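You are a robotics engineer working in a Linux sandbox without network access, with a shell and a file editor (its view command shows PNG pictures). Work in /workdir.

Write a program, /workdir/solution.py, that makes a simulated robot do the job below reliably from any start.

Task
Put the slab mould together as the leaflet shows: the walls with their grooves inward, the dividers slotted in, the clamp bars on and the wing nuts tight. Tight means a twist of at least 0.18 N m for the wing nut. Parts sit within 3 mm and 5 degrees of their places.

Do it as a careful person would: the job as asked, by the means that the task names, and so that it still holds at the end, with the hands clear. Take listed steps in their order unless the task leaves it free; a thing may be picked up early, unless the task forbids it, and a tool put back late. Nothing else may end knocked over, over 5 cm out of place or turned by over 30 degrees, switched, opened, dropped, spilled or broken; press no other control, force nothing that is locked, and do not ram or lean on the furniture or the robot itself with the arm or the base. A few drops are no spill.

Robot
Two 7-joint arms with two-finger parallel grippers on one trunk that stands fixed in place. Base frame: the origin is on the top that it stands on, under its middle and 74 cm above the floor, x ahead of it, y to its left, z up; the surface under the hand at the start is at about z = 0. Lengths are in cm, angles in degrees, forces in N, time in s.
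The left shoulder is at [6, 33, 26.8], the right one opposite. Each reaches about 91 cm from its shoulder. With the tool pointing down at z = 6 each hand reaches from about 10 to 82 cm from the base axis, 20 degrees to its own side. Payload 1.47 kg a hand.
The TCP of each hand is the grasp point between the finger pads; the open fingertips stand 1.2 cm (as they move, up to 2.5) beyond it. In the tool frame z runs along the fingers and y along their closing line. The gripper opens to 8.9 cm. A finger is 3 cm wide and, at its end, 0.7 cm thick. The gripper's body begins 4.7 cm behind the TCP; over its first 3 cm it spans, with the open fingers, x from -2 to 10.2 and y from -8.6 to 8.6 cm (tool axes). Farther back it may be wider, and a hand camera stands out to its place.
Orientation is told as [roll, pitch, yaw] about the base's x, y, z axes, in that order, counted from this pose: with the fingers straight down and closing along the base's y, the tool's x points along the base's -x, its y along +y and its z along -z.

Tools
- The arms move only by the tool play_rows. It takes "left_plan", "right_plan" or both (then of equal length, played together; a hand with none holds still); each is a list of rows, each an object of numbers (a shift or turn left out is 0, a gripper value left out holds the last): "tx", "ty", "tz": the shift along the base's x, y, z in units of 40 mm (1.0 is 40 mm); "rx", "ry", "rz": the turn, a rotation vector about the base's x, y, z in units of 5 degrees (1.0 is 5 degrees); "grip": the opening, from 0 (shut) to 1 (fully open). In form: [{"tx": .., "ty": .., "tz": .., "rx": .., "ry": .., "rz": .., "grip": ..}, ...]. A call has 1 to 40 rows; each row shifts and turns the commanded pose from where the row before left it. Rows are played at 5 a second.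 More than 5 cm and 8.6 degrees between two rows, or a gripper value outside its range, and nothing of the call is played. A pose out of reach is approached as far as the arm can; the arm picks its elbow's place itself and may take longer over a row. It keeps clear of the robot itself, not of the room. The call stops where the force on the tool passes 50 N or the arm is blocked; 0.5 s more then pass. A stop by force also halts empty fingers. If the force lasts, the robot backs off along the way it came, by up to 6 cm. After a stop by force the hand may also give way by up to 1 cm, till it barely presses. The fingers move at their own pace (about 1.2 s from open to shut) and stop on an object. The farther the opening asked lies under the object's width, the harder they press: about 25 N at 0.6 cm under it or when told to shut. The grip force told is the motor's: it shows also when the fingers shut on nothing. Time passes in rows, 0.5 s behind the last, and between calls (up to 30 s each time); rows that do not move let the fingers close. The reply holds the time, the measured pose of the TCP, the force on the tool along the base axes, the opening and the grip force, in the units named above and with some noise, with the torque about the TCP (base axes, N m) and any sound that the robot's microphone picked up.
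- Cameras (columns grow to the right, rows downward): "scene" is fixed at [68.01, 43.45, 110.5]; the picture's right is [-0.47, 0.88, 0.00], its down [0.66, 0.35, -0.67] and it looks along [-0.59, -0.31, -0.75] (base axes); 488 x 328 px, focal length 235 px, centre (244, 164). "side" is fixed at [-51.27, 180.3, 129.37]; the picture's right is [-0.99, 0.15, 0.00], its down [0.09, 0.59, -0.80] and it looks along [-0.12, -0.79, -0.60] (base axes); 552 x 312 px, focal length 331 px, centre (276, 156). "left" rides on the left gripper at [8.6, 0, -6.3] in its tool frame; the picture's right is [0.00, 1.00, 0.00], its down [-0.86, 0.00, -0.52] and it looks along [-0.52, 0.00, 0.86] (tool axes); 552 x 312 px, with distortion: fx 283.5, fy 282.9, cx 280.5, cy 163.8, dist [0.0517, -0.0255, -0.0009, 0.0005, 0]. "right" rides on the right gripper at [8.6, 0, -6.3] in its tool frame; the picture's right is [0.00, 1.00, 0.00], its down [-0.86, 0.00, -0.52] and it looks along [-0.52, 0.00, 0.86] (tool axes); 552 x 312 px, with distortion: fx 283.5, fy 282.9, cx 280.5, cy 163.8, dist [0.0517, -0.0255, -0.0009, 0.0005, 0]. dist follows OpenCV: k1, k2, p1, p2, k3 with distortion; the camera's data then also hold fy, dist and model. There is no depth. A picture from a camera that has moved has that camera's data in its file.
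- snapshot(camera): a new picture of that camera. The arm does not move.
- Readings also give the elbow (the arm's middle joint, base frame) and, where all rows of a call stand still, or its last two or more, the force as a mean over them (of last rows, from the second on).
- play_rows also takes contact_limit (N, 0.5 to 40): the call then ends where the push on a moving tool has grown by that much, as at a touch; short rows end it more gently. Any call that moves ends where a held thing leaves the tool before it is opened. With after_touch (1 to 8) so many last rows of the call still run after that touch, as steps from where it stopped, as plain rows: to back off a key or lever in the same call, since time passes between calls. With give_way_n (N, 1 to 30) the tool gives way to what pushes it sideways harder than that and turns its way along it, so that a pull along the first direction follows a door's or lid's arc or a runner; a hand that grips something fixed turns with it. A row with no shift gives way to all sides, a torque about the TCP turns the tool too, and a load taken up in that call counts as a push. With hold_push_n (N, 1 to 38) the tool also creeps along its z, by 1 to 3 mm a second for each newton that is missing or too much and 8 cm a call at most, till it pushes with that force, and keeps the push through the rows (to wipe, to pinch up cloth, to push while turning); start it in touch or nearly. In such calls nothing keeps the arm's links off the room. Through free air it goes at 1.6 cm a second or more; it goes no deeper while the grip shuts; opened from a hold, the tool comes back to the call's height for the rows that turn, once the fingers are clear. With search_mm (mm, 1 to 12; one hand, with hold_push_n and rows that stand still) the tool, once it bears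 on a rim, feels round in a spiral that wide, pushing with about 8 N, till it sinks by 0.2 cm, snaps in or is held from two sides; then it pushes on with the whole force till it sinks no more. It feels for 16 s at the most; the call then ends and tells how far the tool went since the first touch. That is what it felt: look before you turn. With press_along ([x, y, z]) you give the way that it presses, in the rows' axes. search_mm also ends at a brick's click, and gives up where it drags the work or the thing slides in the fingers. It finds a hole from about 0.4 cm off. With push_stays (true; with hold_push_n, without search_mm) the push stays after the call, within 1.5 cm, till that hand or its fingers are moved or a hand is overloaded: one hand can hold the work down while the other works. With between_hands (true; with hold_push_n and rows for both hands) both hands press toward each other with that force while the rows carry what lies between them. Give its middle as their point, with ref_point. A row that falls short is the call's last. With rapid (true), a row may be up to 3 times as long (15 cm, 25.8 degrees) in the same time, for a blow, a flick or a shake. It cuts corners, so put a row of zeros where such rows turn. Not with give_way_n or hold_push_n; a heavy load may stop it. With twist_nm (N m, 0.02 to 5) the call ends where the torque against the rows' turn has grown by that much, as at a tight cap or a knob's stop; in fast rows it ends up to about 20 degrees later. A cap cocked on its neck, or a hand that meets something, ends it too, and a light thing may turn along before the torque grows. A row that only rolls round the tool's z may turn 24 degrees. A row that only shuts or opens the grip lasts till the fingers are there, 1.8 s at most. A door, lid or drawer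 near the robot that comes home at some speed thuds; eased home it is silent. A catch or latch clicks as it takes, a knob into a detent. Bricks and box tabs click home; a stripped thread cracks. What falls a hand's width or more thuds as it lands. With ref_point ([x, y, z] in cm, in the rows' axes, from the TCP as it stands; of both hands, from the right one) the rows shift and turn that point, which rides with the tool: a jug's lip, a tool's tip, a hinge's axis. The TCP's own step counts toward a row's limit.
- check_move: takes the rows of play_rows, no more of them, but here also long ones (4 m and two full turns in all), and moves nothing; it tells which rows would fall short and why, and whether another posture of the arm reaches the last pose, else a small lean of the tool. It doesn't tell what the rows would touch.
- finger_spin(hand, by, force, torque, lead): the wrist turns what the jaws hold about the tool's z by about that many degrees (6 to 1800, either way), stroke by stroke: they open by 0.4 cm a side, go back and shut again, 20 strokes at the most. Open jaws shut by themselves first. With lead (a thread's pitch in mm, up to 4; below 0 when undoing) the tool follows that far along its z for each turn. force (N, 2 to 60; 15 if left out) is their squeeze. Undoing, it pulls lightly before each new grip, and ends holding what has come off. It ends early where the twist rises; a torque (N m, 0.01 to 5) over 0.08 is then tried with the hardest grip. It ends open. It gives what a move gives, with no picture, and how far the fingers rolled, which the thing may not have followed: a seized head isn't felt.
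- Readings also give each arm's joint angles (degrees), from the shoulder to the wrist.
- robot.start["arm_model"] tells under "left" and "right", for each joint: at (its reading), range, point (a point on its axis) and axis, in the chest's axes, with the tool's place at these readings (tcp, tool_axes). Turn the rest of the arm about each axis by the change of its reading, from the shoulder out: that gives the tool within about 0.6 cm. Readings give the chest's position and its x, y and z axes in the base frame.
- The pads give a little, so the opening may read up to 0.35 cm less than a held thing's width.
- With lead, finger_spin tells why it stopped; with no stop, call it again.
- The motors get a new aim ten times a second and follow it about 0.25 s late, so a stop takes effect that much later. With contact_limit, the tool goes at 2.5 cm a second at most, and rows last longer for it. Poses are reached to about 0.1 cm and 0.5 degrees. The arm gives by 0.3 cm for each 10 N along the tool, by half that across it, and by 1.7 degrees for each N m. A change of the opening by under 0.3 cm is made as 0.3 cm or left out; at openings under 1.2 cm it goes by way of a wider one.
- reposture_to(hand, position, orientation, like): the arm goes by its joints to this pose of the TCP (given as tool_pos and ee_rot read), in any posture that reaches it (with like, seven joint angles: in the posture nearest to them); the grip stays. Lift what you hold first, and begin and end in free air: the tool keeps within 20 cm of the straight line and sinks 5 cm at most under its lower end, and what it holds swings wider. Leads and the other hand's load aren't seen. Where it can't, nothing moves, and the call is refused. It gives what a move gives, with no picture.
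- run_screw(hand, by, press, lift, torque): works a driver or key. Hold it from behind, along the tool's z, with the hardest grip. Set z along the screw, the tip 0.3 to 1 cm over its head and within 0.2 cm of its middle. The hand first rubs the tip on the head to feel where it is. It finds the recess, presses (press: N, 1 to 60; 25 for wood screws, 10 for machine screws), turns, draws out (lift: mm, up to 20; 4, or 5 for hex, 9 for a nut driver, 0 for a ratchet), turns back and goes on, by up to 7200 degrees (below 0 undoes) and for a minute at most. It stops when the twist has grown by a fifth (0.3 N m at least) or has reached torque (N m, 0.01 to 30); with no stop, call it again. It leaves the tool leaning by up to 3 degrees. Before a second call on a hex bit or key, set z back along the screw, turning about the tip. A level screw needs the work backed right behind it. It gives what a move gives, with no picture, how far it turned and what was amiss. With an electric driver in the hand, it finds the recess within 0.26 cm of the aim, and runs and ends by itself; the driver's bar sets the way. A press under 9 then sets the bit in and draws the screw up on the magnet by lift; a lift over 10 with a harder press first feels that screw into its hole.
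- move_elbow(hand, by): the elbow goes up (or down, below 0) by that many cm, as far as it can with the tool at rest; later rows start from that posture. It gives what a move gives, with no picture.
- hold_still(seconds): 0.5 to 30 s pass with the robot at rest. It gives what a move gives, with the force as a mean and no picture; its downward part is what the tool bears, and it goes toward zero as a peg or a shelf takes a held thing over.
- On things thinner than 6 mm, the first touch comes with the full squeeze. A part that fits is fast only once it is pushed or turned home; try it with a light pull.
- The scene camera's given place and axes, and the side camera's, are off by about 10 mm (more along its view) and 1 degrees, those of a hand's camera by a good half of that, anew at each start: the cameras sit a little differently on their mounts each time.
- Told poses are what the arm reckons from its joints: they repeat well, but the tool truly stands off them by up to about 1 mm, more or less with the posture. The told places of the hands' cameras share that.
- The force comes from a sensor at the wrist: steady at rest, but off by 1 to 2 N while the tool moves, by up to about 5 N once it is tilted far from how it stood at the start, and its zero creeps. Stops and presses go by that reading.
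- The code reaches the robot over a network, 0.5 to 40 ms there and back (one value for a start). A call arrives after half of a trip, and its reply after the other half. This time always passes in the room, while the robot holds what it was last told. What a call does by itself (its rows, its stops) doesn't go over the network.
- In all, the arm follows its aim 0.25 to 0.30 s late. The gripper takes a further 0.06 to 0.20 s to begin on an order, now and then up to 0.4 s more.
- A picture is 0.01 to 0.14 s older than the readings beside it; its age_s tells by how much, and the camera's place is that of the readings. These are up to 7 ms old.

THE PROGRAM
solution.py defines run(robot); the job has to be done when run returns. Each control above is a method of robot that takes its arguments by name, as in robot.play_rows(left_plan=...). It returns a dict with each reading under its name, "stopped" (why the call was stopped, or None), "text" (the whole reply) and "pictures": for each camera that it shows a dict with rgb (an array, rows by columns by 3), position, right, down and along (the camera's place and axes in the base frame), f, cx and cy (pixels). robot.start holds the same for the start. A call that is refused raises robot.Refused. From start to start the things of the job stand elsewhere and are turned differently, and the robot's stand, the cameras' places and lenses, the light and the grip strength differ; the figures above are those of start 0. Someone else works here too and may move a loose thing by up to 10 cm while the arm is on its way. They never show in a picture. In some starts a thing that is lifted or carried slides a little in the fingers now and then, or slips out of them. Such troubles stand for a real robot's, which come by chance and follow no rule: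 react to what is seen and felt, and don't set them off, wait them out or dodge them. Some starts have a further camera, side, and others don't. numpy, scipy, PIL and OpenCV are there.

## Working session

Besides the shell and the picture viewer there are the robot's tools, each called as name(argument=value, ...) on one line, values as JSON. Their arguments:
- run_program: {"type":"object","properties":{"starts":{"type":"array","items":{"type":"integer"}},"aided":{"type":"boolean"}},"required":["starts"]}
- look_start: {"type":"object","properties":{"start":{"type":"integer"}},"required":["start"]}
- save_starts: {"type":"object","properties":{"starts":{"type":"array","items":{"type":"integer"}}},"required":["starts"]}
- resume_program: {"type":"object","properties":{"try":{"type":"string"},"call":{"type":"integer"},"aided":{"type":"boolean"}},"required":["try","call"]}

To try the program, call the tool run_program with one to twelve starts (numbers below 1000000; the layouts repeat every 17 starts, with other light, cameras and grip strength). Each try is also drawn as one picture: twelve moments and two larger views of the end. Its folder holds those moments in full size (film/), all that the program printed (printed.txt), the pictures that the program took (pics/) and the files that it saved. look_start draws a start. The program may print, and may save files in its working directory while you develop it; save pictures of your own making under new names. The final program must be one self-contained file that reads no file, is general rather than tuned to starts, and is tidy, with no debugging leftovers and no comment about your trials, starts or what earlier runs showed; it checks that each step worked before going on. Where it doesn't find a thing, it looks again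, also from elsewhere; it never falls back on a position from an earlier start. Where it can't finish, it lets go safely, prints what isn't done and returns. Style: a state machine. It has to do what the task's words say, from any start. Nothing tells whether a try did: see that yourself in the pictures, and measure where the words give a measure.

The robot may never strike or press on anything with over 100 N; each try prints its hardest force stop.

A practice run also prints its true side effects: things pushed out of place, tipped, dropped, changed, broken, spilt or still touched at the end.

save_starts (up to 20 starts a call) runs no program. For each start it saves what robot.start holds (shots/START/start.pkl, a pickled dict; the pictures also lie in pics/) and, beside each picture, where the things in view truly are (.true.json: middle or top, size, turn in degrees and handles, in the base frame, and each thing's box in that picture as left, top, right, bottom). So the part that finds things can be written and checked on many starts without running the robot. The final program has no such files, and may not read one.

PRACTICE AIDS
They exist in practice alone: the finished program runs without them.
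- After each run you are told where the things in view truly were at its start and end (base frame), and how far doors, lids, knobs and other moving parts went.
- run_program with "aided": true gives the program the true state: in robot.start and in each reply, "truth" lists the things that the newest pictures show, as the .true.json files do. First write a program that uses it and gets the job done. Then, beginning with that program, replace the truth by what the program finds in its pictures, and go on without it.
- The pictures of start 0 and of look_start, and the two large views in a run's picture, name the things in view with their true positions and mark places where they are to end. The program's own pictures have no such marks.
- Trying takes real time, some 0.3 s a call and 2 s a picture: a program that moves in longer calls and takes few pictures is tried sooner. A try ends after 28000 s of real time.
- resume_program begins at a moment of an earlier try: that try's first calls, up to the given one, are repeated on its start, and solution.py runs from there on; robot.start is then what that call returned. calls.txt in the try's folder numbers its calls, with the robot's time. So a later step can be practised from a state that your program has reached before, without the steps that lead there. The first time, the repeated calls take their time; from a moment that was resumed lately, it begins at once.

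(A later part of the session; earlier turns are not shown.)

run_program(starts=[216,222,223,224,225,226,227,228,233,234,235,237], aided=true)

```text
start 216: the program ran to its end; ended at 2741 s after 1598 calls; force stops 0; side effects: none; picture: runs/048_start216/film.png
truly, at the start (base frame, cm): slab mould base middle [30.9, -11.6, 4.7], turned -89.0 degrees; long wall middle [35.9, 10.0, 3.3], turned 180.0 degrees; short wall middle [35.9, 20.0, 3.3], turned 180.0 degrees; one-slot divider middle [34.0, -33.1, 3.0], turned -177.0 degrees; clamp bar middle [31.6, -41.8, 1.4], turned -177.0 degrees; long wall middle [35.9, 5.0, 3.3], turned 180.0 degrees; short wall middle [35.9, 15.0, 3.3], turned 180.0 degrees; one-slot divider middle [34.3, -36.8, 3.0], turned -177.0 degrees; clamp bar middle [27.1, -49.7, 1.6], turned -163.0 degrees; two-slot divider middle [33.8, -29.4, 3.0], turned -177.0 degrees; soap blackberry middle [41.9, -54.8, 1.4], turned -87.0 degrees; green cake slice middle [32.7, -58.0, 3.1], turned 93.0 degrees; parts holder middle [31.4, -38.6, 1.0], turned -87.0 degrees; leaflet middle [58.9, -15.2, 13.3], turned -93.0 degrees; soap blackberry middle [42.2, -59.8, 1.4], turned -87.0 degrees; pink cake slice middle [23.0, -58.5, 3.1], turned 93.0 degrees
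truly, at the end (base frame, cm): slab mould base middle [30.8, -11.6, 4.7], turned -89.0 degrees; long wall middle [39.6, -11.4, 4.5], turned 91.0 degrees; short wall middle [31.0, -20.6, 4.5], turned 1.0 degrees; one-slot divider middle [30.9, -14.5, 4.8], turned -179.0 degrees; clamp bar middle [30.7, -2.6, 7.6], turned -179.0 degrees; long wall middle [22.0, -11.8, 4.5], turned -89.0 degrees; short wall middle [30.6, -2.6, 4.5], turned -179.0 degrees; one-slot divider middle [30.8, -8.8, 4.8], turned -179.0 degrees; clamp bar middle [31.1, -20.6, 7.6], turned -179.0 degrees; two-slot divider middle [30.8, -11.6, 4.8], turned 92.0 degrees; wing nut middle [42.0, -20.4, 9.2], turned -113.0 degrees; wing nut middle [41.6, -2.4, 9.2], turned -164.0 degrees; green cake slice middle [23.6, -68.3, 3.1], turned -87.0 degrees; pink cake slice middle [23.0, -58.5, 3.1], turned 93.0 degrees; pink cake slice middle [33.3, -67.7, 3.1], turned -87.0 degrees; green cake slice middle [32.7, -58.0, 3.1], turned 93.0 degrees
truly, parts that move: window handle turns from 0 (shut) to 90 (open) degrees: 0 at the start, 0 to 0 on the way, 0 at the end
A wing nut bears a twist of 0.49 N m.
A wing nut bears a twist of 0.43 N m.
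A wing nut bears a twist of 0.37 N m.
A wing nut bears a twist of 0.45 N m.
A wing nut bears a twist of 0.60 N m.
A wing nut bears a twist of 0.60 N m.
A wing nut bears a twist of 0.44 N m.
A wing nut bears a twist of 0.55 N m.
The mould is put together.

start 222: the program ran to its end; ended at 3180 s after 1812 calls; force stops 0; side effects: none; picture: runs/048_start222/film.png
truly, at the start (base frame, cm): slab mould base middle [60.2, -35.3, 4.7], turned -42.0 degrees; long wall middle [46.6, -17.0, 3.3], turned -135.0 degrees; short wall middle [39.5, -10.0, 3.3], turned -135.0 degrees; one-slot divider middle [72.7, -54.4, 3.0], turned -135.0 degrees; clamp bar middle [76.6, -62.6, 1.4], turned -135.0 degrees; long wall middle [50.1, -20.6, 3.3], turned -135.0 degrees; short wall middle [43.1, -13.5, 3.3], turned -135.0 degrees; one-slot divider middle [75.3, -57.0, 3.0], turned -135.0 degrees; clamp bar middle [80.3, -66.2, 1.4], turned -135.0 degrees; two-slot divider middle [70.0, -51.8, 3.0], turned -135.0 degrees; wing nut middle [42.8, -50.1, 0.6], turned 129.0 degrees; wing nut middle [42.5, 2.5, 0.6], turned -164.0 degrees; parts holder middle [42.7, -17.4, 1.0], turned -45.0 degrees; leaflet middle [78.0, -15.5, 13.3], turned -46.0 degrees
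truly, at the end (base frame, cm): slab mould base middle [60.4, -35.2, 4.7], turned -43.0 degrees; long wall middle [66.4, -28.7, 4.5], turned 137.0 degrees; short wall middle [67.1, -41.3, 4.5], turned 48.0 degrees; one-slot divider middle [58.3, -33.2, 4.8], turned -132.0 degrees; clamp bar middle [53.8, -29.1, 7.6], turned 48.0 degrees; long wall middle [54.4, -41.7, 4.5], turned -43.0 degrees; short wall middle [53.8, -29.0, 4.5], turned -133.0 degrees; one-slot divider middle [62.6, -37.2, 4.8], turned -133.0 degrees; clamp bar middle [67.1, -41.3, 7.6], turned 47.0 degrees; two-slot divider middle [60.4, -35.2, 4.8], turned 137.0 degrees; wing nut middle [74.4, -33.2, 9.2], turned -67.0 degrees; wing nut middle [46.3, -37.2, 9.2], turned -148.0 degrees
Setback: the long wall slipped out of the right hand.
Setback: the left hand could not take the clamp bar.
Setback: the left hand could not take the clamp bar.
Setback: no way was found to fetch a clamp bar.
Setback: the clamp bar had to be pushed free.
Setback: the wing nut slipped out of the left hand.
A wing nut bears a twist of 0.40 N m.
A wing nut bears a twist of 0.44 N m.
A wing nut bears a twist of 0.37 N m.
A wing nut bears a twist of 0.37 N m.
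A wing nut bears a twist of 0.60 N m.
A wing nut bears a twist of 0.61 N m.
A wing nut bears a twist of 0.37 N m.
A wing nut bears a twist of 0.42 N m.
The mould is put together.

start 223: the program ran to its end; ended at 3326 s after 1908 calls; force stops 0; side effects: none; picture: runs/048_start223/film.png
truly, at the start (base frame, cm): slab mould base middle [29.5, -2.3, 4.7], turned -85.0 degrees; long wall middle [35.9, 20.0, 3.3], turned -180.0 degrees; short wall middle [35.9, 30.0, 3.3], turned -180.0 degrees; one-slot divider middle [34.3, -24.2, 3.0], turned -177.0 degrees; clamp bar middle [31.7, -32.9, 1.4], turned -177.0 degrees; long wall middle [35.9, 15.0, 3.3], turned -180.0 degrees; short wall middle [35.9, 25.0, 3.3], turned -180.0 degrees; one-slot divider middle [34.5, -27.9, 3.0], turned -177.0 degrees; clamp bar middle [31.9, -38.1, 1.4], turned -177.0 degrees; two-slot divider middle [34.2, -20.5, 3.0], turned -177.0 degrees; wing nut middle [43.5, 36.3, 0.6], turned 83.0 degrees; leaflet middle [58.8, -5.3, 13.3], turned -89.0 degrees; parts holder middle [32.9, 22.5, 1.0], turned -90.0 degrees; parts holder middle [31.6, -29.6, 1.0], turned -87.0 degrees
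truly, at the end (base frame, cm): slab mould base middle [29.5, -2.3, 4.7], turned -85.0 degrees; long wall middle [20.8, -3.2, 4.5], turned -85.0 degrees; short wall middle [30.4, -11.3, 4.5], turned 5.0 degrees; one-slot divider middle [29.8, -5.3, 4.8], turned -175.0 degrees; clamp bar middle [28.8, 6.7, 7.6], turned -175.0 degrees; long wall middle [38.3, -1.6, 4.5], turned 95.0 degrees; short wall middle [28.8, 6.6, 4.5], turned -175.0 degrees; one-slot divider middle [29.3, 0.5, 4.8], turned -175.0 degrees; clamp bar middle [30.4, -11.3, 7.6], turned -175.0 degrees; two-slot divider middle [29.5, -2.4, 4.8], turned 95.0 degrees; wing nut middle [41.3, -10.3, 9.2], turned 7.0 degrees; green cake slice middle [23.4, -58.4, 3.1], turned -90.0 degrees; pink cake slice middle [23.4, -48.6, 3.1], turned 90.0 degrees; cake stand middle [29.4, -77.0, 2.6], turned -90.0 degrees; pink cake slice middle [33.1, -58.4, 3.1], turned -90.0 degrees; green cake slice middle [33.1, -48.6, 3.1], turned 90.0 degrees
Setback: the long wall slipped out of the right hand.
Setback: the short wall slipped out of the left hand.
Setback: the fingers missed the wing nut.
Setback: the wing nut had to be pushed free.
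Setback: the wing nut slipped out of the left hand.
A wing nut bears a twist of 0.38 N m.
A wing nut bears a twist of 0.36 N m.
A wing nut bears a twist of 0.39 N m.
A wing nut bears a twist of 0.46 N m.
A wing nut bears a twist of 0.58 N m.
A wing nut bears a twist of 0.62 N m.
A wing nut bears a twist of 0.40 N m.
A wing nut bears a twist of 0.53 N m.
The mould is put together.

start 224: the program ran to its end; ended at 2989 s after 1805 calls; force stops 1, the hardest at 50 N; side effects: none; picture: runs/048_start224/film.png
truly, at the start (base frame, cm): slab mould base middle [34.5, -3.4, 4.7], turned -86.0 degrees; long wall middle [35.9, 20.0, 3.3], turned -180.0 degrees; short wall middle [35.9, 30.0, 3.3], turned -180.0 degrees; one-slot divider middle [35.9, -23.9, 3.0], turned -180.0 degrees; clamp bar middle [32.9, -32.4, 1.4], turned -180.0 degrees; long wall middle [35.9, 15.0, 3.3], turned -180.0 degrees; short wall middle [35.9, 25.0, 3.3], turned -180.0 degrees; one-slot divider middle [35.9, -27.6, 3.0], turned -180.0 degrees; clamp bar middle [30.6, -38.4, 1.4], turned 11.0 degrees; two-slot divider middle [35.9, -20.2, 3.0], turned -180.0 degrees; wing nut middle [33.1, 38.6, 0.6], turned 176.0 degrees; wing nut middle [55.4, 30.9, 0.6], turned 36.0 degrees; parts holder middle [32.9, -29.2, 1.0], turned -90.0 degrees; leaflet middle [59.4, -3.0, 13.3], turned -90.0 degrees; parts holder middle [32.9, 22.5, 1.0], turned -90.0 degrees; soap blackberry middle [42.4, -46.0, 1.4], turned -90.0 degrees
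truly, at the end (base frame, cm): slab mould base middle [34.4, -3.6, 4.7], turned -86.0 degrees; long wall middle [25.6, -4.2, 4.5], turned -86.0 degrees; short wall middle [35.1, -12.6, 4.5], turned 4.0 degrees; one-slot divider middle [34.6, -6.5, 4.8], turned -176.0 degrees; clamp bar middle [35.1, -12.5, 7.6], turned -176.0 degrees; long wall middle [43.2, -2.9, 4.5], turned 94.0 degrees; short wall middle [33.8, 5.4, 4.5], turned -176.0 degrees; one-slot divider middle [34.3, -0.7, 4.8], turned -176.0 degrees; clamp bar middle [33.8, 5.4, 7.6], turned 4.0 degrees; two-slot divider middle [34.4, -3.6, 4.8], turned -86.0 degrees; wing nut middle [46.0, -11.7, 9.2], turned -177.0 degrees; wing nut middle [44.7, 6.2, 9.2], turned -163.0 degrees; green cake slice middle [23.4, -58.4, 3.1], turned -90.0 degrees; pink cake slice middle [23.4, -48.6, 3.1], turned 90.0 degrees; cake stand middle [29.4, -77.0, 2.6], turned -90.0 degrees; pink cake slice middle [33.1, -58.4, 3.1], turned -90.0 degrees
Setback: the clamp bar did not go in.
Setback: the fingers missed the clamp bar.
A wing nut bears a twist of 0.37 N m.
A wing nut bears a twist of 0.39 N m.
A wing nut bears a twist of 0.39 N m.
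A wing nut bears a twist of 0.38 N m.
A wing nut bears a twist of 0.62 N m.
A wing nut bears a twist of 0.61 N m.
A wing nut bears a twist of 0.38 N m.
A wing nut bears a twist of 0.44 N m.
The mould is put together.

start 225: the program ran to its end; ended at 2799 s after 1599 calls; force stops 0; side effects: none; picture: runs/048_start225/film.png
truly, at the start (base frame, cm): slab mould base middle [30.4, -13.5, 4.7], turned -90.0 degrees; long wall middle [31.6, 11.1, 3.3], turned 178.0 degrees; short wall middle [31.9, 21.1, 3.3], turned 178.0 degrees; one-slot divider middle [30.9, -33.9, 3.0], turned 180.0 degrees; clamp bar middle [27.9, -42.4, 1.4], turned -180.0 degrees; long wall middle [31.4, 6.1, 3.3], turned 178.0 degrees; short wall middle [31.7, 16.1, 3.3], turned 178.0 degrees; one-slot divider middle [30.9, -37.6, 3.0], turned 180.0 degrees; clamp bar middle [27.9, -47.6, 1.4], turned -180.0 degrees; two-slot divider middle [30.9, -30.2, 3.0], turned 180.0 degrees; wing nut middle [35.3, 27.3, 0.6], turned 11.0 degrees; leaflet middle [54.4, -13.0, 13.3], turned -90.0 degrees; parts holder middle [28.7, 13.7, 1.0], turned -92.0 degrees; parts holder middle [27.9, -39.2, 1.0], turned -90.0 degrees; soap blackberry middle [37.4, -56.0, 1.4], turned -90.0 degrees; green cake slice middle [28.1, -58.6, 3.1], turned 90.0 degrees
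truly, at the end (base frame, cm): slab mould base middle [30.3, -13.5, 4.7], turned -90.0 degrees; long wall middle [39.2, -13.5, 4.5], turned 90.0 degrees; short wall middle [30.2, -22.5, 4.5], turned 0.0 degrees; one-slot divider middle [30.3, -16.4, 4.8], turned 0.0 degrees; clamp bar middle [30.4, -22.5, 7.6], turned 179.0 degrees; long wall middle [21.5, -13.4, 4.5], turned -90.0 degrees; short wall middle [30.5, -4.5, 4.5], turned 179.0 degrees; one-slot divider middle [30.4, -10.6, 4.8], turned 180.0 degrees; clamp bar middle [30.5, -4.5, 7.6], turned -1.0 degrees; two-slot divider middle [30.4, -13.5, 4.8], turned 89.0 degrees; wing nut middle [41.3, -22.6, 9.2], turned -172.0 degrees; wing nut middle [41.4, -4.6, 9.2], turned -166.0 degrees; green cake slice middle [18.4, -68.4, 3.1], turned -90.0 degrees; pink cake slice middle [18.4, -58.6, 3.1], turned 90.0 degrees; pink cake slice middle [28.1, -68.4, 3.1], turned -90.0 degrees; green cake slice middle [28.1, -58.6, 3.1], turned 90.0 degrees
truly, parts that move: window handle turns from 0 (shut) to 90 (open) degrees: 0 at the start, 0 to 0 on the way, 0 at the end
Setback: the wing nut has turned in the left hand.
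A wing nut bears a twist of 0.36 N m.
A wing nut bears a twist of 0.38 N m.
A wing nut bears a twist of 0.38 N m.
A wing nut bears a twist of 0.39 N m.
A wing nut bears a twist of 0.45 N m.
A wing nut bears a twist of 0.57 N m.
A wing nut bears a twist of 0.51 N m.
A wing nut bears a twist of 0.42 N m.
The mould is put together.

start 226: the program ran to its end; ended at 3359 s after 1924 calls; force stops 0; side effects: none; picture: runs/048_start226/film.png
truly, at the start (base frame, cm): slab mould base middle [31.6, -14.0, 4.7], turned -89.0 degrees; long wall middle [34.9, 8.3, 3.3], turned 179.0 degrees; short wall middle [35.1, 18.3, 3.3], turned 179.0 degrees; one-slot divider middle [35.1, -34.0, 3.0], turned 180.0 degrees; clamp bar middle [41.3, -42.2, 1.4], turned -6.0 degrees; long wall middle [34.8, 3.3, 3.3], turned 179.0 degrees; short wall middle [35.0, 13.3, 3.3], turned 179.0 degrees; one-slot divider middle [35.1, -37.7, 3.0], turned 180.0 degrees; clamp bar middle [37.3, -48.4, 1.4], turned -174.0 degrees; two-slot divider middle [35.1, -30.3, 3.0], turned 180.0 degrees; wing nut middle [39.1, 25.6, 0.6], turned -40.0 degrees; wing nut middle [6.2, 13.0, 0.6], turned 176.0 degrees; wing nut middle [12.5, 15.7, 0.6], turned 53.0 degrees; wing nut middle [13.9, -4.1, 0.6], turned -79.0 degrees; parts holder middle [32.0, 10.9, 1.0], turned -91.0 degrees; parts holder middle [32.1, -39.3, 1.0], turned -90.0 degrees
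truly, at the end (base frame, cm): slab mould base middle [31.6, -14.0, 4.7], turned -89.0 degrees; long wall middle [40.4, -13.9, 4.5], turned 91.0 degrees; short wall middle [31.7, -23.0, 4.5], turned 1.0 degrees; one-slot divider middle [31.7, -16.9, 4.8], turned -179.0 degrees; clamp bar middle [31.8, -22.9, 7.6], turned 1.0 degrees; long wall middle [22.8, -14.1, 4.5], turned -89.0 degrees; short wall middle [31.5, -5.0, 4.5], turned -179.0 degrees; one-slot divider middle [31.6, -11.1, 4.8], turned -179.0 degrees; clamp bar middle [31.5, -5.0, 7.6], turned -179.0 degrees; two-slot divider middle [31.6, -14.0, 4.8], turned -89.0 degrees; wing nut middle [20.4, -5.1, 9.2], turned 135.0 degrees; wing nut middle [20.7, -23.1, 9.2], turned -93.0 degrees; wing nut middle [42.4, -4.8, 9.2], turned -105.0 degrees; wing nut middle [42.7, -22.8, 9.2], turned -110.0 degrees; green cake slice middle [23.4, -68.4, 3.1], turned -90.0 degrees; pink cake slice middle [23.4, -58.6, 3.1], turned 90.0 degrees
Setback: the one-slot divider did not go in.
Setback: the clamp bar slipped out of the right hand.
Setback: a pose is out of the right hand's reach.
Setback: a pose is out of the right hand's reach.
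Setback: a pose is out of the right hand's reach.
Setback: a pose is out of the right hand's reach.
Setback: the wing nut slipped out of the left hand.
A wing nut bears a twist of 0.38 N m.
A wing nut bears a twist of 0.37 N m.
A wing nut bears a twist of 0.40 N m.
A wing nut bears a twist of 0.37 N m.
A wing nut bears a twist of 0.60 N m.
A wing nut bears a twist of 0.60 N m.
A wing nut bears a twist of 0.44 N m.
A wing nut bears a twist of 0.38 N m.
The mould is put together.

start 227: the program ran to its end; ended at 3045 s after 1761 calls; force stops 0; side effects: none; picture: runs/048_start227/film.png
truly, at the start (base frame, cm): slab mould base middle [32.9, -3.0, 4.7], turned -93.0 degrees; long wall middle [35.9, 20.0, 3.3], turned -180.0 degrees; short wall middle [35.9, 30.0, 3.3], turned -180.0 degrees; one-slot divider middle [35.8, -25.0, 3.0], turned -180.0 degrees; clamp bar middle [32.8, -33.6, 1.4], turned -180.0 degrees; long wall middle [35.9, 15.0, 3.3], turned -180.0 degrees; short wall middle [35.9, 25.0, 3.3], turned -180.0 degrees; one-slot divider middle [35.8, -28.7, 3.0], turned -180.0 degrees; clamp bar middle [32.8, -38.8, 1.4], turned -180.0 degrees; two-slot divider middle [35.8, -21.3, 3.0], turned -180.0 degrees; wing nut middle [32.4, 35.3, 0.6], turned 44.0 degrees; parts holder middle [32.8, -30.3, 1.0], turned -90.0 degrees; leaflet middle [59.5, -3.0, 13.3], turned -89.0 degrees; parts holder middle [32.9, 22.5, 1.0], turned -90.0 degrees; soap blackberry middle [42.4, -46.0, 1.4], turned -90.0 degrees; green cake slice middle [33.1, -48.6, 3.1], turned 90.0 degrees
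truly, at the end (base frame, cm): slab mould base middle [33.0, -2.9, 4.7], turned -93.0 degrees; long wall middle [24.2, -2.5, 4.5], turned -93.0 degrees; short wall middle [32.5, -12.0, 4.5], turned -3.0 degrees; one-slot divider middle [32.8, -5.9, 4.8], turned 177.0 degrees; clamp bar middle [33.5, 6.1, 7.6], turned 177.0 degrees; long wall middle [41.8, -3.4, 4.5], turned 87.0 degrees; short wall middle [33.5, 6.0, 4.5], turned 177.0 degrees; one-slot divider middle [33.1, -0.1, 4.8], turned 177.0 degrees; clamp bar middle [32.6, -11.9, 7.6], turned 177.0 degrees; two-slot divider middle [32.9, -3.0, 4.8], turned -93.0 degrees; wing nut middle [22.4, 6.6, 9.2], turned -21.0 degrees; wing nut middle [44.4, 5.5, 9.2], turned 128.0 degrees; green cake slice middle [23.4, -58.4, 3.1], turned -90.0 degrees; pink cake slice middle [23.4, -48.6, 3.1], turned 90.0 degrees; cake stand middle [29.4, -77.0, 2.6], turned -90.0 degrees; pink cake slice middle [33.1, -58.4, 3.1], turned -90.0 degrees
truly, parts that move: window handle turns from 0 (shut) to 90 (open) degrees: 0 at the start, 0 to 0 on the way, 0 at the end
Setback: the wing nut slipped out of the right hand.
Setback: the fingers missed the wing nut.
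Setback: the wing nut has turned in the left hand.
A wing nut bears a twist of 0.43 N m.
A wing nut bears a twist of 0.38 N m.
A wing nut bears a twist of 0.39 N m.
A wing nut bears a twist of 0.40 N m.
A wing nut bears a twist of 0.59 N m.
A wing nut bears a twist of 0.58 N m.
A wing nut bears a twist of 0.39 N m.
A wing nut bears a twist of 0.51 N m.
The mould is put together.

start 228: the program ran to its end; ended at 2797 s after 1619 calls; force stops 0; side effects: none; picture: runs/048_start228/film.png
truly, at the start (base frame, cm): slab mould base middle [30.1, -33.4, 4.7], turned -90.0 degrees; long wall middle [35.9, -10.0, 3.3], turned -180.0 degrees; short wall middle [35.9, 0.0, 3.3], turned -180.0 degrees; one-slot divider middle [34.9, -54.7, 3.0], turned 179.0 degrees; clamp bar middle [31.8, -63.2, 1.4], turned 179.0 degrees; long wall middle [35.9, -15.0, 3.3], turned -180.0 degrees; short wall middle [35.9, -5.0, 3.3], turned -180.0 degrees; one-slot divider middle [34.9, -58.4, 3.0], turned 179.0 degrees; clamp bar middle [38.4, -70.0, 1.5], turned 12.0 degrees; two-slot divider middle [35.0, -51.0, 3.0], turned 179.0 degrees; wing nut middle [41.4, 3.7, 0.9], turned -180.0 degrees; parts holder middle [32.9, -7.5, 1.0], turned -90.0 degrees; pink cake slice middle [23.4, -78.6, 3.1], turned 90.0 degrees; leaflet middle [59.6, -30.5, 13.3], turned -91.0 degrees; green cake slice middle [23.4, -88.4, 3.1], turned -90.0 degrees; green cake slice middle [33.1, -78.6, 3.1], turned 90.0 degrees
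truly, at the end (base frame, cm): slab mould base middle [33.7, -33.7, 4.7], turned -90.0 degrees; long wall middle [42.6, -33.6, 4.5], turned 90.0 degrees; short wall middle [33.8, -42.8, 4.5], turned 1.0 degrees; one-slot divider middle [33.8, -30.9, 4.8], turned -179.0 degrees; clamp bar middle [33.9, -42.8, 7.6], turned -179.0 degrees; long wall middle [24.9, -33.9, 4.5], turned -90.0 degrees; short wall middle [33.7, -24.8, 4.5], turned -180.0 degrees; one-slot divider middle [33.8, -36.7, 4.8], turned -179.0 degrees; clamp bar middle [33.8, -24.7, 7.6], turned 0.0 degrees; two-slot divider middle [33.8, -33.7, 4.8], turned -90.0 degrees; wing nut middle [22.8, -42.8, 9.2], turned -150.0 degrees; wing nut middle [22.7, -24.8, 9.2], turned -97.0 degrees; wing nut middle [44.7, -24.7, 9.2], turned 113.0 degrees; wing nut middle [44.8, -42.7, 9.2], turned -106.0 degrees; pink cake slice middle [23.4, -78.6, 3.1], turned 90.0 degrees; parts holder middle [31.9, -59.9, 1.0], turned -91.0 degrees
truly, parts that move: window handle turns from 0 (shut) to 90 (open) degrees: 0 at the start, 0 to 0 on the way, 0 at the end
Setback: the fingers missed the wing nut.
Setback: the wing nut slipped out of the right hand.
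Setback: the wing nut had to be pushed free.
Setback: the wing nut had to be pushed free.
Setback: the wing nut slipped out of the left hand.
A wing nut bears a twist of 0.46 N m.
A wing nut bears a twist of 0.44 N m.
A wing nut bears a twist of 0.40 N m.
A wing nut bears a twist of 0.44 N m.
A wing nut bears a twist of 0.48 N m.
A wing nut bears a twist of 0.50 N m.
A wing nut bears a twist of 0.44 N m.
A wing nut bears a twist of 0.43 N m.
The mould is put together.

start 233: the program ran to its end; ended at 3448 s after 2082 calls; force stops 0; side effects: none; picture: runs/048_start233/film.png
truly, at the start (base frame, cm): slab mould base middle [30.9, -11.6, 4.7], turned -89.0 degrees; long wall middle [35.9, 10.0, 3.3], turned -180.0 degrees; short wall middle [35.9, 20.0, 3.3], turned -180.0 degrees; one-slot divider middle [34.0, -33.1, 3.0], turned -177.0 degrees; clamp bar middle [31.6, -41.8, 1.4], turned -177.0 degrees; long wall middle [35.9, 5.0, 3.3], turned -180.0 degrees; short wall middle [35.9, 15.0, 3.3], turned -180.0 degrees; one-slot divider middle [34.3, -36.8, 3.0], turned -177.0 degrees; clamp bar middle [27.1, -49.7, 1.6], turned -163.0 degrees; two-slot divider middle [33.8, -29.4, 3.0], turned -177.0 degrees; leaflet middle [58.9, -15.1, 13.3], turned -93.0 degrees; soap blackberry middle [41.9, -54.8, 1.4], turned -87.0 degrees; green cake slice middle [32.8, -57.9, 3.1], turned 93.0 degrees; soap blackberry middle [42.2, -59.7, 1.4], turned -87.0 degrees; parts holder middle [32.9, 12.5, 1.0], turned -90.0 degrees; parts holder middle [31.4, -38.6, 1.0], turned -87.0 degrees
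truly, at the end (base frame, cm): slab mould base middle [30.7, -11.4, 4.7], turned -89.0 degrees; long wall middle [39.6, -11.2, 4.5], turned 91.0 degrees; short wall middle [31.0, -20.4, 4.5], turned 1.0 degrees; one-slot divider middle [30.9, -14.2, 4.8], turned -179.0 degrees; clamp bar middle [30.7, -2.4, 7.6], turned -179.0 degrees; long wall middle [22.0, -11.5, 4.5], turned -89.0 degrees; short wall middle [30.6, -2.4, 4.5], turned -179.0 degrees; one-slot divider middle [30.8, -8.5, 4.8], turned -179.0 degrees; clamp bar middle [31.0, -20.3, 7.6], turned -179.0 degrees; two-slot divider middle [30.8, -11.4, 4.8], turned 91.0 degrees; wing nut middle [41.6, -2.2, 9.2], turned -164.0 degrees; wing nut middle [41.9, -20.2, 9.2], turned -112.0 degrees; green cake slice middle [23.7, -68.3, 3.1], turned -87.0 degrees; pink cake slice middle [23.1, -58.5, 3.1], turned 93.0 degrees; pink cake slice middle [33.3, -67.7, 3.1], turned -87.0 degrees; green cake slice middle [32.8, -57.9, 3.1], turned 93.0 degrees
Setback: the long wall has turned in the right hand.
Setback: the long wall slipped out of the right hand.
Setback: the clamp bar did not go in.
Setback: the wing nut slipped out of the left hand.
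Setback: the wing nut did not go in.
Setback: the wing nut did not go in.
A wing nut bears a twist of 0.39 N m.
A wing nut bears a twist of 0.43 N m.
A wing nut bears a twist of 0.40 N m.
A wing nut bears a twist of 0.55 N m.
A wing nut bears a twist of 0.61 N m.
A wing nut bears a twist of 0.60 N m.
A wing nut bears a twist of 0.43 N m.
A wing nut bears a twist of 0.56 N m.
The mould is put together.

start 234: the program ran to its end; ended at 2826 s after 1686 calls; force stops 0; side effects: none; picture: runs/048_start234/film.png
truly, at the start (base frame, cm): slab mould base middle [30.0, 27.8, 4.7], turned -91.0 degrees; long wall middle [35.9, 50.0, 3.3], turned 180.0 degrees; short wall middle [35.9, 60.0, 3.3], turned 180.0 degrees; one-slot divider middle [35.9, 6.1, 3.0], turned -180.0 degrees; clamp bar middle [32.9, -2.4, 1.4], turned -180.0 degrees; long wall middle [35.9, 45.0, 3.3], turned 180.0 degrees; short wall middle [35.9, 55.0, 3.3], turned 180.0 degrees; one-slot divider middle [35.9, 2.4, 3.0], turned -180.0 degrees; clamp bar middle [26.5, -10.7, 1.6], turned -167.0 degrees; two-slot divider middle [35.9, 9.8, 3.0], turned -180.0 degrees; wing nut middle [19.3, 66.6, 0.6], turned 4.0 degrees; wing nut middle [20.7, 44.2, 1.4], turned 32.0 degrees; wing nut middle [22.9, 60.9, 1.4], turned -6.0 degrees; wing nut middle [2.7, 45.0, 0.6], turned -163.0 degrees; parts holder middle [32.9, 0.8, 1.0], turned -90.0 degrees; soap blackberry middle [42.4, -16.0, 1.4], turned -90.0 degrees
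truly, at the end (base frame, cm): slab mould base middle [33.8, 27.9, 4.7], turned -92.0 degrees; long wall middle [42.6, 27.7, 4.5], turned 88.0 degrees; short wall middle [34.1, 36.9, 4.5], turned 178.0 degrees; one-slot divider middle [33.7, 25.1, 4.8], turned 178.0 degrees; clamp bar middle [33.5, 18.9, 7.6], turned 178.0 degrees; long wall middle [25.0, 28.2, 4.5], turned -92.0 degrees; short wall middle [33.5, 18.9, 4.5], turned -2.0 degrees; one-slot divider middle [33.9, 30.9, 4.8], turned 178.0 degrees; clamp bar middle [34.1, 36.9, 7.6], turned -2.0 degrees; two-slot divider middle [33.8, 28.0, 4.8], turned 88.0 degrees; wing nut middle [22.5, 19.3, 9.2], turned 83.0 degrees; cake stand middle [29.4, -47.0, 2.6], turned -90.0 degrees; parts holder middle [32.9, 52.5, 1.0], turned -90.0 degrees
A wing nut bears a twist of 0.36 N m.
A wing nut bears a twist of 0.38 N m.
A wing nut bears a twist of 0.46 N m.
A wing nut bears a twist of 0.37 N m.
A wing nut bears a twist of 0.65 N m.
A wing nut bears a twist of 0.62 N m.
A wing nut bears a twist of 0.57 N m.
A wing nut bears a twist of 0.68 N m.
The mould is put together.

start 235: the program ran to its end; ended at 2852 s after 1635 calls; force stops 0; side effects: none; picture: runs/048_start235/film.png
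truly, at the start (base frame, cm): slab mould base middle [32.1, 7.3, 4.7], turned -86.0 degrees; long wall middle [36.6, 30.9, 3.3], turned -179.0 degrees; short wall middle [36.5, 40.9, 3.3], turned -179.0 degrees; one-slot divider middle [34.6, -13.5, 3.0], turned 178.0 degrees; long wall middle [36.6, 25.9, 3.3], turned -179.0 degrees; short wall middle [36.5, 35.9, 3.3], turned -179.0 degrees; one-slot divider middle [34.5, -17.2, 3.0], turned 178.0 degrees; clamp bar middle [32.7, -27.3, 1.4], turned -174.0 degrees; two-slot divider middle [34.8, -9.8, 3.0], turned 178.0 degrees; wing nut middle [38.6, 48.6, 0.6], turned 177.0 degrees; wing nut middle [31.5, 47.6, 0.6], turned -86.0 degrees; leaflet middle [59.4, 7.0, 13.3], turned -90.0 degrees; parts holder middle [33.6, 33.4, 1.0], turned -89.0 degrees; parts holder middle [31.5, -18.6, 1.0], turned -92.0 degrees
truly, at the end (base frame, cm): slab mould base middle [32.0, 7.4, 4.7], turned -86.0 degrees; long wall middle [23.2, 6.8, 4.5], turned -86.0 degrees; short wall middle [32.6, -1.5, 4.5], turned 4.0 degrees; one-slot divider middle [32.2, 4.6, 4.8], turned 4.0 degrees; clamp bar middle [32.7, -1.5, 7.6], turned -176.0 degrees; long wall middle [40.9, 8.0, 4.5], turned 94.0 degrees; short wall middle [31.5, 16.4, 4.5], turned -176.0 degrees; one-slot divider middle [31.9, 10.2, 4.8], turned 4.0 degrees; clamp bar middle [31.6, 16.4, 7.6], turned -176.0 degrees; two-slot divider middle [32.0, 7.4, 4.8], turned -87.0 degrees; wing nut middle [21.7, -2.3, 9.2], turned -60.0 degrees; cake stand middle [29.4, -67.0, 2.6], turned -90.0 degrees; green cake slice middle [23.4, -48.4, 3.1], turned -90.0 degrees; pink cake slice middle [33.1, -48.4, 3.1], turned -90.0 degrees; pink cake slice middle [23.4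, -38.6, 3.1], turned 90.0 degrees
Setback: the fingers met something at the wing nut.
Setback: the fingers missed the wing nut.
Setback: the wing nut had to be pushed free.
Setback: the wing nut had to be pushed free.
Setback: the left hand did not arrive: it fell short.
A wing nut bears a twist of 0.43 N m.
A wing nut bears a twist of 0.43 N m.
A wing nut bears a twist of 0.39 N m.
A wing nut bears a twist of 0.38 N m.
A wing nut bears a twist of 0.64 N m.
A wing nut bears a twist of 0.60 N m.
A wing nut bears a twist of 0.37 N m.
A wing nut bears a twist of 0.40 N m.
The mould is put together.

start 237: the program ran to its end; ended at 3623 s after 1968 calls; force stops 0; side effects: none; picture: runs/048_start237/film.png
truly, at the start (base frame, cm): slab mould base middle [33.4, -32.1, 4.7], turned -92.0 degrees; long wall middle [35.9, -10.0, 3.3], turned -180.0 degrees; short wall middle [35.9, 0.0, 3.3], turned -180.0 degrees; one-slot divider middle [36.9, -53.8, 3.0], turned -180.0 degrees; clamp bar middle [33.9, -62.4, 1.4], turned -180.0 degrees; long wall middle [35.9, -15.0, 3.3], turned -180.0 degrees; short wall middle [35.9, -5.0, 3.3], turned -180.0 degrees; one-slot divider middle [36.9, -57.5, 3.0], turned -180.0 degrees; clamp bar middle [43.4, -69.7, 1.4], turned 178.0 degrees; two-slot divider middle [36.9, -50.1, 3.0], turned -180.0 degrees; parts holder middle [32.9, -7.5, 1.0], turned -90.0 degrees; pink cake slice middle [23.4, -78.6, 3.1], turned 90.0 degrees; green cake slice middle [33.1, -78.6, 3.1], turned 90.0 degrees; green cake slice middle [23.4, -88.4, 3.1], turned -90.0 degrees; leaflet middle [59.4, -33.0, 13.3], turned -90.0 degrees; pink cake slice middle [33.1, -88.4, 3.1], turned -90.0 degrees
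truly, at the end (base frame, cm): slab mould base middle [33.2, -32.2, 4.7], turned -93.0 degrees; long wall middle [42.1, -32.7, 4.5], turned 87.0 degrees; short wall middle [32.9, -41.2, 4.5], turned -3.0 degrees; one-slot divider middle [33.2, -35.1, 4.8], turned 177.0 degrees; clamp bar middle [33.7, -23.2, 7.6], turned 177.0 degrees; long wall middle [24.5, -31.8, 4.5], turned -93.0 degrees; short wall middle [33.8, -23.2, 4.5], turned 177.0 degrees; one-slot divider middle [33.5, -29.3, 4.8], turned 177.0 degrees; clamp bar middle [32.9, -41.2, 7.6], turned -3.0 degrees; two-slot divider middle [33.3, -32.2, 4.8], turned 87.0 degrees; wing nut middle [44.6, -23.7, 9.2], turned -107.0 degrees; wing nut middle [21.8, -40.7, 9.2], turned 22.0 degrees; wing nut middle [43.8, -41.7, 9.2], turned -141.0 degrees; pink cake slice middle [23.4, -78.6, 3.1], turned 90.0 degrees; green cake slice middle [33.1, -78.6, 3.1], turned 90.0 degrees; green cake slice middle [23.4, -88.4, 3.1], turned -90.0 degrees
truly, parts that move: window handle turns from 0 (shut) to 90 (open) degrees: 0 at the start, 0 to 0 on the way, 0 at the end
Setback: no way was found to fetch a wing nut.
Setback: the wing nut had to be pushed free.
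Setback: the wing nut is not where it was.
Setback: the wing nut slipped out of the right hand.
Setback: the wing nut had to be pushed free.
Setback: the wing nut had to be pushed free.
Setback: the wing nut had to be pushed free.
Setback: the wing nut had to be pushed free.
Setback: the right hand did not arrive: it fell short.
Setback: the right hand did not arrive: it fell short.
Setback: the wing nut slipped out of the right hand.
Setback: the wing nut slipped out of the right hand.
A wing nut bears a twist of 0.36 N m.
A wing nut bears a twist of 0.38 N m.
A wing nut bears a twist of 0.53 N m.
A wing nut bears a twist of 0.46 N m.
A wing nut bears a twist of 0.54 N m.
A wing nut bears a twist of 0.58 N m.
A wing nut bears a twist of 0.54 N m.
A wing nut bears a twist of 0.53 N m.
The mould is put together.
```

```bash
cd /workdir; python t65.py runs/048_start* 2>&1 | cut -c1-200 | tail -30; grep -n "out of the" -B12 -A6 runs/048_start226/out.txt | cut -c1-260 | head -90
```

```text
048_start216 13 worst [('clamp0', np.float64(0.14)), ('wing 1', np.float64(0.13)), ('wing 3', np.float64(0.13))] tilt 0 yaw 1.0 twists [0.492, 0.185, 0.435, 0.257, 0.37, 0.448, 0.597, 0.605, 0.442, 0.
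048_start222 13 worst [('wing 0', np.float64(0.14)), ('wing 2', np.float64(0.13)), ('short0', np.float64(0.12))] tilt 0 yaw 1.0 twists [0.405, 0.172, 0.435, 0.258, 0.368, 0.373, 0.6, 0.612, 0.368, 0.4
048_start223 13 worst [('one-s0', np.float64(0.15)), ('long 1', np.float64(0.15)), ('wing 3', np.float64(0.13))] tilt 0 yaw 0.0 twists [0.377, 0.2, 0.365, 0.1, 0.387, 0.457, 0.583, 0.625, 0.405, 0.533
048_start224 13 worst [('clamp0', np.float64(0.19)), ('wing 0', np.float64(0.16)), ('one-s1', np.float64(0.11))] tilt 0 yaw 1.0 twists [0.372, 0.393, 0.16, 0.385, 0.06, 0.383, 0.622, 0.608, 0.382, 0.4
048_start225 13 worst [('short1', np.float64(0.2)), ('clamp1', np.float64(0.2)), ('wing 3', np.float64(0.15))] tilt 0 yaw 1.0 twists [0.362, 0.382, 0.235, 0.38, 0.39, 0.455, 0.568, 0.508, 0.42] leant 
048_start226 13 worst [('wing 1', np.float64(0.12)), ('wing 3', np.float64(0.11)), ('clamp0', np.float64(0.11))] tilt 0 yaw 0.0 twists [0.382, 0.198, 0.368, 0.25, 0.398, 0.368, 0.597, 0.6, 0.442, 0.38
048_start227 13 worst [('one-s0', np.float64(0.14)), ('two-s0', np.float64(0.14)), ('wing 3', np.float64(0.12))] tilt 0 yaw 0.0 twists [0.432, 0.375, 0.17, 0.388, 0.402, 0.593, 0.577, 0.393, 0.507] le
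048_start228 13 worst [('clamp0', np.float64(0.22)), ('long 1', np.float64(0.2)), ('one-s0', np.float64(0.16))] tilt 0 yaw 1.0 twists [0.457, 0.2, 0.437, 0.307, 0.395, 0.438, 0.483, 0.498, 0.437, 0.43
048_start233 13 worst [('clamp0', np.float64(0.17)), ('one-s0', np.float64(0.17)), ('clamp1', np.float64(0.16))] tilt 0 yaw 0.0 twists [0.393, 0.215, 0.427, 0.242, 0.405, 0.15, 0.553, 0.608, 0.597, 0.
048_start234 13 worst [('wing 2', np.float64(0.15)), ('one-s1', np.float64(0.13)), ('long 0', np.float64(0.11))] tilt 0 yaw 0.0 twists [0.363, 0.383, 0.28, 0.46, 0.37, 0.647, 0.623, 0.573, 0.682] lean
048_start235 13 worst [('wing 3', np.float64(0.14)), ('short1', np.float64(0.13)), ('clamp1', np.float64(0.13))] tilt 0 yaw 0.0 twists [0.425, 0.1, 0.428, 0.157, 0.387, 0.375, 0.635, 0.605, 0.367, 0.4
048_start237 13 worst [('short0', np.float64(0.17)), ('clamp0', np.float64(0.17)), ('one-s0', np.float64(0.15))] tilt 0 yaw 0.0 twists [0.363, 0.187, 0.375, 0.237, 0.532, 0.06, 0.463, 0.537, 0.582, 0.
374-      one-slot divider [-0.014  0.01  -0.   ] 0.11
375-      one-slot divider [-0.015 -0.004 -0.   ] -0.06
376-
377-== choose call 654 real 1355 clock 1107.4 shot 70
378-  plan clamp bar [ 37.213 -48.335   1.373] [('right', array([ 4.6  , -0.   ,  2.724]), array([ 0.,  0., -1.]), np.float64(0.3), array([9., 0., 7.]), 180)] [] None
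379-== hover call 654 real 1356 clock 1107.4 shot 70
380-   refit q 0.93 0.68 [198.  17.] [ 0.088 -0.009 -0.01 ] [ 0.088 -0.009 -0.01   0.    -0.    -0.021] [0.009 0.003 0.024 0.    0.    0.025]
381-  relocated [ 37.301 -48.335   1.363] [ 0.089  0.    -0.01 ] [ 0.    -0.    -0.021]
382-== reach_down call 658 real 1364 clock 1116.0 shot 71
383-  down False (array([-0.024,  0.073, -0.017]), array([ 0.336, -0.121, -0.086]))
384-== pick_up call 660 real 1368 clock 1120.4 shot 71
385-  gripped 2.21 2.2 (array([-0.014,  0.053,  0.003]), array([ 0.336, -0.121, -0.086]))
386:   TROUBLE the clamp bar slipped out of the right hand
387-     from [ -0.8   4.  -21.4 145.6   2.1  30.8 -30.2] goal [ 41.92 -47.92  10.52] [-22.418  -3.734   0.    143.648  -0.558  40.116 -28.268]
388-     at right [ 41.89 -47.93  10.61] [   0.3   -0.2 -173.7] [ -1.   -4.3 -21.6 143.6  -3.   40.4 -26.5] F [-0.2  0.9 -0.3] T [-0.1  -0.04  0.04] w 0.0 12.8
389-      head pan, tilt: [-10.7, 64.5] | stopped in row 3 (right hand): the held thing left the tool; the commanded pose is now the measured one
390-== search_near call 664 real 1374 clock 1125.5 shot 71
391-    notches [0.13, 0.13, 0.13, 0.13]
392-    notches [0.13, 0.13, 0.13, 0.13]
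--
505-== hover call 826 real 1656 clock 1385.4 shot 89
506-   way right winding (2.0, False) 26
507-   reposture right [ 39.4  14.9  38.5 127.6   4.   37.  103. ]
508-   refit nut q 0.83 1 (array([-0.074,  0.06 , -0.001]), array([-0.   ,  0.   , -0.119]))
509-  relocated [12.42  15.731  0.498] [-0.185  0.093 -0.141] [-3.63  -3.856  2.195]
510-== reach_down call 832 real 1667 clock 1399.2 shot 90
511-  down True (array([0.084, 0.007, 0.046]), array([-0.133, -0.042,  0.052]))
512-  again (array([0.044, 0.007, 0.046]), array([-0.133, -0.042,  0.152])) [-0.2  0.8  0.3]
513-== pick_up call 836 real 1672 clock 1406.5 shot 90
514-  gripped 3.56 3.5768758272917514 (array([ 0.034, -0.003, -0.034]), array([-0.133, -0.042,  0.152]))
515-== carry call 840 real 1677 clock 1411.5 shot 90
516-== hand_over call 840 real 1677 clock 1411.5 shot 90
517:   TROUBLE a pose is out of the right hand's reach
518-== regroup call 840 real 1677 clock 1411.5 shot 90
519-== carry call 841 real 1681 clock 1415.5 shot 90
520-== hand_over call 841 real 1681 clock 1415.5 shot 90
521:   TROUBLE a pose is out of the right hand's reach
522-== regroup call 841 real 1681 clock 1415.5 shot 90
523-== carry call 841 real 1681 clock 1415.5 shot 90
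524-== hand_over call 841 real 1681 clock 1415.5 shot 90
525:   TROUBLE a pose is out of the right hand's reach
526-== regroup call 841 real 1681 clock 1415.5 shot 90
527-== carry call 841 real 1681 clock 1415.5 shot 90
528-== hand_over call 841 real 1681 clock 1415.5 shot 90
529:   TROUBLE a pose is out of the right hand's reach
530-== regroup call 841 real 1685 clock 1415.5 shot 90
531-== carry call 841 real 1685 clock 1415.5 shot 90
532-== lay_down call 841 real 1685 clock 1415.5 shot 90
533-   way right winding (2.0, True) 9
534-== search_near call 846 real 1703 clock 1431.0 shot 90
535-   reposture right [ 40.8 -36.7 -29.9 126.  -17.7  87.   69.2]
--
835-  relocated [ 6.166 13.031  0.558] [-0.037 -0.356  1.333] [-97.419   3.752  -0.383]
836-== choose call 1366 real 3074 clock 2490.1 shot 143
837-  plan wing nut [ 6.166 13.031  0.558] [('left', array([-0.783,  1.7  , -0.422]), array([ 0.24 , -0.733,  0.636]), np.float64(6.3), None, 0)] [] [34.839  5.764  3.351]
838-== hover call 1366 real 3080 clock 2490.1 shot 143
839-   reposture left [108.8 -39.1 -38.5 168.1 -16.   55.7  56. ]
840-   refit nut q 0.83 1 (array([-0.007, -0.004, -0.001]), array([ 0.   ,  0.   , -0.091]))
841-  relocated [ 6.161 13.037  0.488] [-0.038 -0.02  -0.116] [ 2.843 -1.242 -1.333]
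842-== reach_down call 1370 real 3096 clock 2505.6 shot 144
843-  down True (array([0.098, 0.03 , 0.023]), array([-0.137, -0.027,  0.018]))
844-  again (array([0.098, 0.03 , 0.023]), array([ 0.   , -0.   , -0.007])) [ 0.  -0.5 -0.2]
845-== pick_up call 1374 real 3101 clock 2512.5 shot 144
846-  gripped 2.16 2.9503002946390877 (array([-0.032,  0.1  , -0.077]), array([ 0.   , -0.   , -0.007]))
847:   TROUBLE the wing nut slipped out of the left hand
848-== search_near call 1377 real 3106 clock 2516.6 shot 144
849-   reposture left [ 87.6 -67.6   4.3 134.2  -3.8 102.9  26.7]
850-   reposture left [122.2 -76.3  -7.4 132.2  -6.9 115.8   4.3]
851-   brass [(0.47, [6.3, 13.7, 0.9]), (0.32, [6.3, 13.4, 3.2]), (0.24, [21.8, -2.3, 8.5]), (0.22, [19.6, -2.1, 8.5]), (0.18, [21.8, -2.3, 3.2])]
852-   nut? q 0.75 [ 6.3  13.69  0.9 ] [ 6.484 13.876  0.648] 4
853-   nut? q 0.74 [ 6.3  13.44  3.2 ] [ 6.482 13.88   0.648] 4
```

```bash
cd /workdir; sed -n 500,505p runs/048_start226/out.txt | cut -c1-500; sed -n 345,448p src/h_job.py; grep -n "def " src/ga_grips.py
```

```text
      clamp bar [ 0.048 -0.006 -0.   ] 0.51
      clamp bar [ 0.019 -0.006 -0.   ] -0.05

== choose call 826 real 1655 clock 1385.4 shot 89
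  plan wing nut [12.551 15.641  0.556] [('right', array([-0.347,  1.718, -0.275]), array([ 0.14 , -0.93 ,  0.341]), np.float64(2.9), None, 0), ('left', array([0.   , 0.   , 3.787]), array([ 0.,  0., -1.]), np.float64(0.1), array([  9. , -11. ,   8.2]), 180)] [array([23.955, 27.065,  9.275])] None
== hover call 826 real 1656 clock 1385.4 shot 89
        """Shuts the fingers on the part and lifts it."""
        thing, arm, grip = self.plan.thing, self.hold.arm, self.hold.grip
        width = arm.shut()
        log('  gripped', width, grip.width, arm.pose.gap(self.goal))
        self.room.loose.remove(thing)
        if not (grip.fits(width) or self.plan.spot and 0.2 < width < grip.width):
            arm.release(grip.opening)
            raise Missing(f"the fingers missed the {thing.kind.name}", thing.kind, thing.middle)
        arm.take(thing)
        self.pushes = 0
        arm.play([row(0.5 * Z), row()])
        if arm.feel(1.6 * Z, limit=10, step=0.4):
            arm.release(grip.opening)
            raise Missing(f"the {thing.kind.name} did not come free", thing.kind, thing.middle)
        arm.line(self.room.within_reach(arm, arm.pose.raised(5)))
        return self.size_up if grip.askew and thing.kind is not NUT else self.carry

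    def size_up(self):
        """Sees how far a part that was taken askew has turned between the pads, and plans the rest of its way anew."""
        arm, grip, thing = self.hold.arm, self.hold.grip, self.plan.thing
        view, pads = self.room.view(arm), arm.pose.backed(-2)
        groups = [Group([Thing(thing.kind, arm.load.pose.turned(roll * pads.R[:, 0], pads.p))], IN_HAND, pads)
                  for roll in range(-28, 29, 7)]
        for group in groups:
            fit([view], [group], reaches=(5,) + FINE)
        best = max(groups, key=lambda group: group.quality + group.ends_quality / 2)
        log('  size up', [(round(g.quality, 2), round(g.ends_quality, 2), (arm.pose.inv() @ g.things[0].pose).R[1].round(2)) for g in groups], grip.pose.inv().R[1])
        if best.found:
            arm.held.pose = arm.pose.inv() @ best.things[0].pose
        grip.pose = arm.held.pose.inv()
        puts = self.planner.puts(self.mould.open_places())
        plans = (way(thing, puts, [self.hold]) for way in (self.planner.pass_once, self.planner.pass_twice))
        self.plan = next(filter(None, plans), self.plan)
        return self.carry

    def carry(self):
        if len(self.plan.holds) > 1:
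            return self.hand_over
        return self.lay_down if self.plan.spot else self.set_level

    def hand_over(self):
        """The other hand takes the part in free air."""
        giving, taking = self.plan.holds[:2]
        giver, taker = giving.arm, taking.arm
        self.room.park(taker)
        self.room.go(giver, giver.holding(self.plan.meetings[0]))
        giver.straighten()
        taker.set_opening(taking.grip.opening)
        self.room.go(taker, (giver.load.pose @ taking.grip.pose).backed(7))
        load = giver.load
        refit(load, [self.room.view(giver), self.room.view(taker)], IN_HAND, giver.pose.backed(-2))
        giver.held.pose = giver.pose.inv() @ load.pose
        if not self.reach_for(giver, taker, taking.grip):
            self.plan.misses += 1
            if self.plan.misses > 1:
                self.plan_to_lay_down()
            raise Trouble(f"the {taker.hand} hand could not take the {load.kind.name}")
        self.plan.misses = 0
        taker.take(Thing(load.kind, giver.load.pose @ taking.grip.symmetry))
        taking.grip = taking.grip.mirrored(taking.grip.symmetry)
        del self.plan.holds[0], self.plan.meetings[0]
        giver.release(giving.grip.opening)
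        self.room.park(giver)
        return self.carry

    @staticmethod
    def reach_for(giver, taker, grip):
        """Feels in with open fingers, a little to one side after each bump; tells whether they got the part."""
        for aside in REACHES:
            giver.check_hold()
            goal = giver.load.pose @ grip.pose @ Pose(np.r_[aside, 0])
            taker.line(goal.backed(3.5))
            taker.feel(goal.p - taker.pose.p, limit=2.5, step=0.25)
            log('  reach', aside, taker.pose.gap(goal))
            if np.linalg.norm(goal.p - taker.pose.p) < 0.3 and grip.fits(taker.shut()):
                log('  taken', taker.opening, taker.wrench())
                return True
            taker.release(grip.opening)
        return False

    def plan_to_lay_down(self):
        """Changes the plan: the part goes to a free spot, or else straight down."""
        arm, thing = self.hold.arm, self.plan.thing
        spot = self.planner.laying_pose(arm, thing)
        if spot is None:
            spot, around = arm.pose, self.room.scene()
            while arm.hand_boxes.placed(spot).distance(around) > 0.6:
                spot = spot.raised(-0.5)
        self.plan = Plan(thing, [self.hold], spot=spot)

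    def lay_down(self):
        """Lays the part on a free spot, to be fetched from there."""
        arm = self.hold.arm
        self.room.park(self.room.other(arm))
        self.room.go(arm, self.plan.spot.raised(6))
        arm.feel(-8 * Z, limit=2.0, step=0.25)
        self.sought = arm.load.kind, arm.load.middle
        self.setbacks += 1
        arm.release(arm.opening + 2)
        return self.search_near if self.setbacks <= SETBACKS_PER_PART else self.give_up

    # ------------------------------------------------------------ putting it in its place

    @property
11:    def __init__(self, pose, width, opening, cost, low=False, symmetry=Pose()):
15:    def mirrored(self, symmetry):
19:    def askew(self):
23:    def fits(self, width):
26:    def leaves_room_for(self, other):
35:def side_grips(kind, quarters, offsets, leans, narrow=False):
58:def nut_grips(nut, twists, pitches, offsets, lift=0.12, play=1.0):
80:def pushing_grips(thing, way):
94:def dragging_grips(thing):
125:def passing_grips(kind, leans, narrow=False):
139:    def __init__(self, arm, grip, cost, place=None, turn=0):
142:    def mirrored(self, symmetry):
152:    def __init__(self, thing, holds, meetings=(), spot=None, push=None):
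159:def cheapest_first(holds):
166:    def __init__(self, room):
170:    def picks(self, thing, grips, count=50):
172:        def cost(grip):
178:        def has_room(grip):
189:    def puts(self, places, thing=None):
192:        def effort(arm, grip, place, turn):
201:    def by_caution(self, attempt, *arguments):
210:    def plan(self, places, things):
223:    def relay(self, thing, chains, tries=12):
234:    def takers(puts):
239:    def any_picks(self, thing, count=50):
250:    def pass_once(self, thing, puts, picks=None):
254:    def pass_twice(self, thing, puts, picks=None):
263:    def pass_nut(self, nut, puts):
267:    def set_aside(self, nut, _):
272:    def laying_pose(self, layer, thing):
291:    def push_free(self, thing):
316:    def best_slide(self):
328:    def meeting(self, thing, giver, taker):
337:        def awkwardness(option):
343:        def clear(arm):
```

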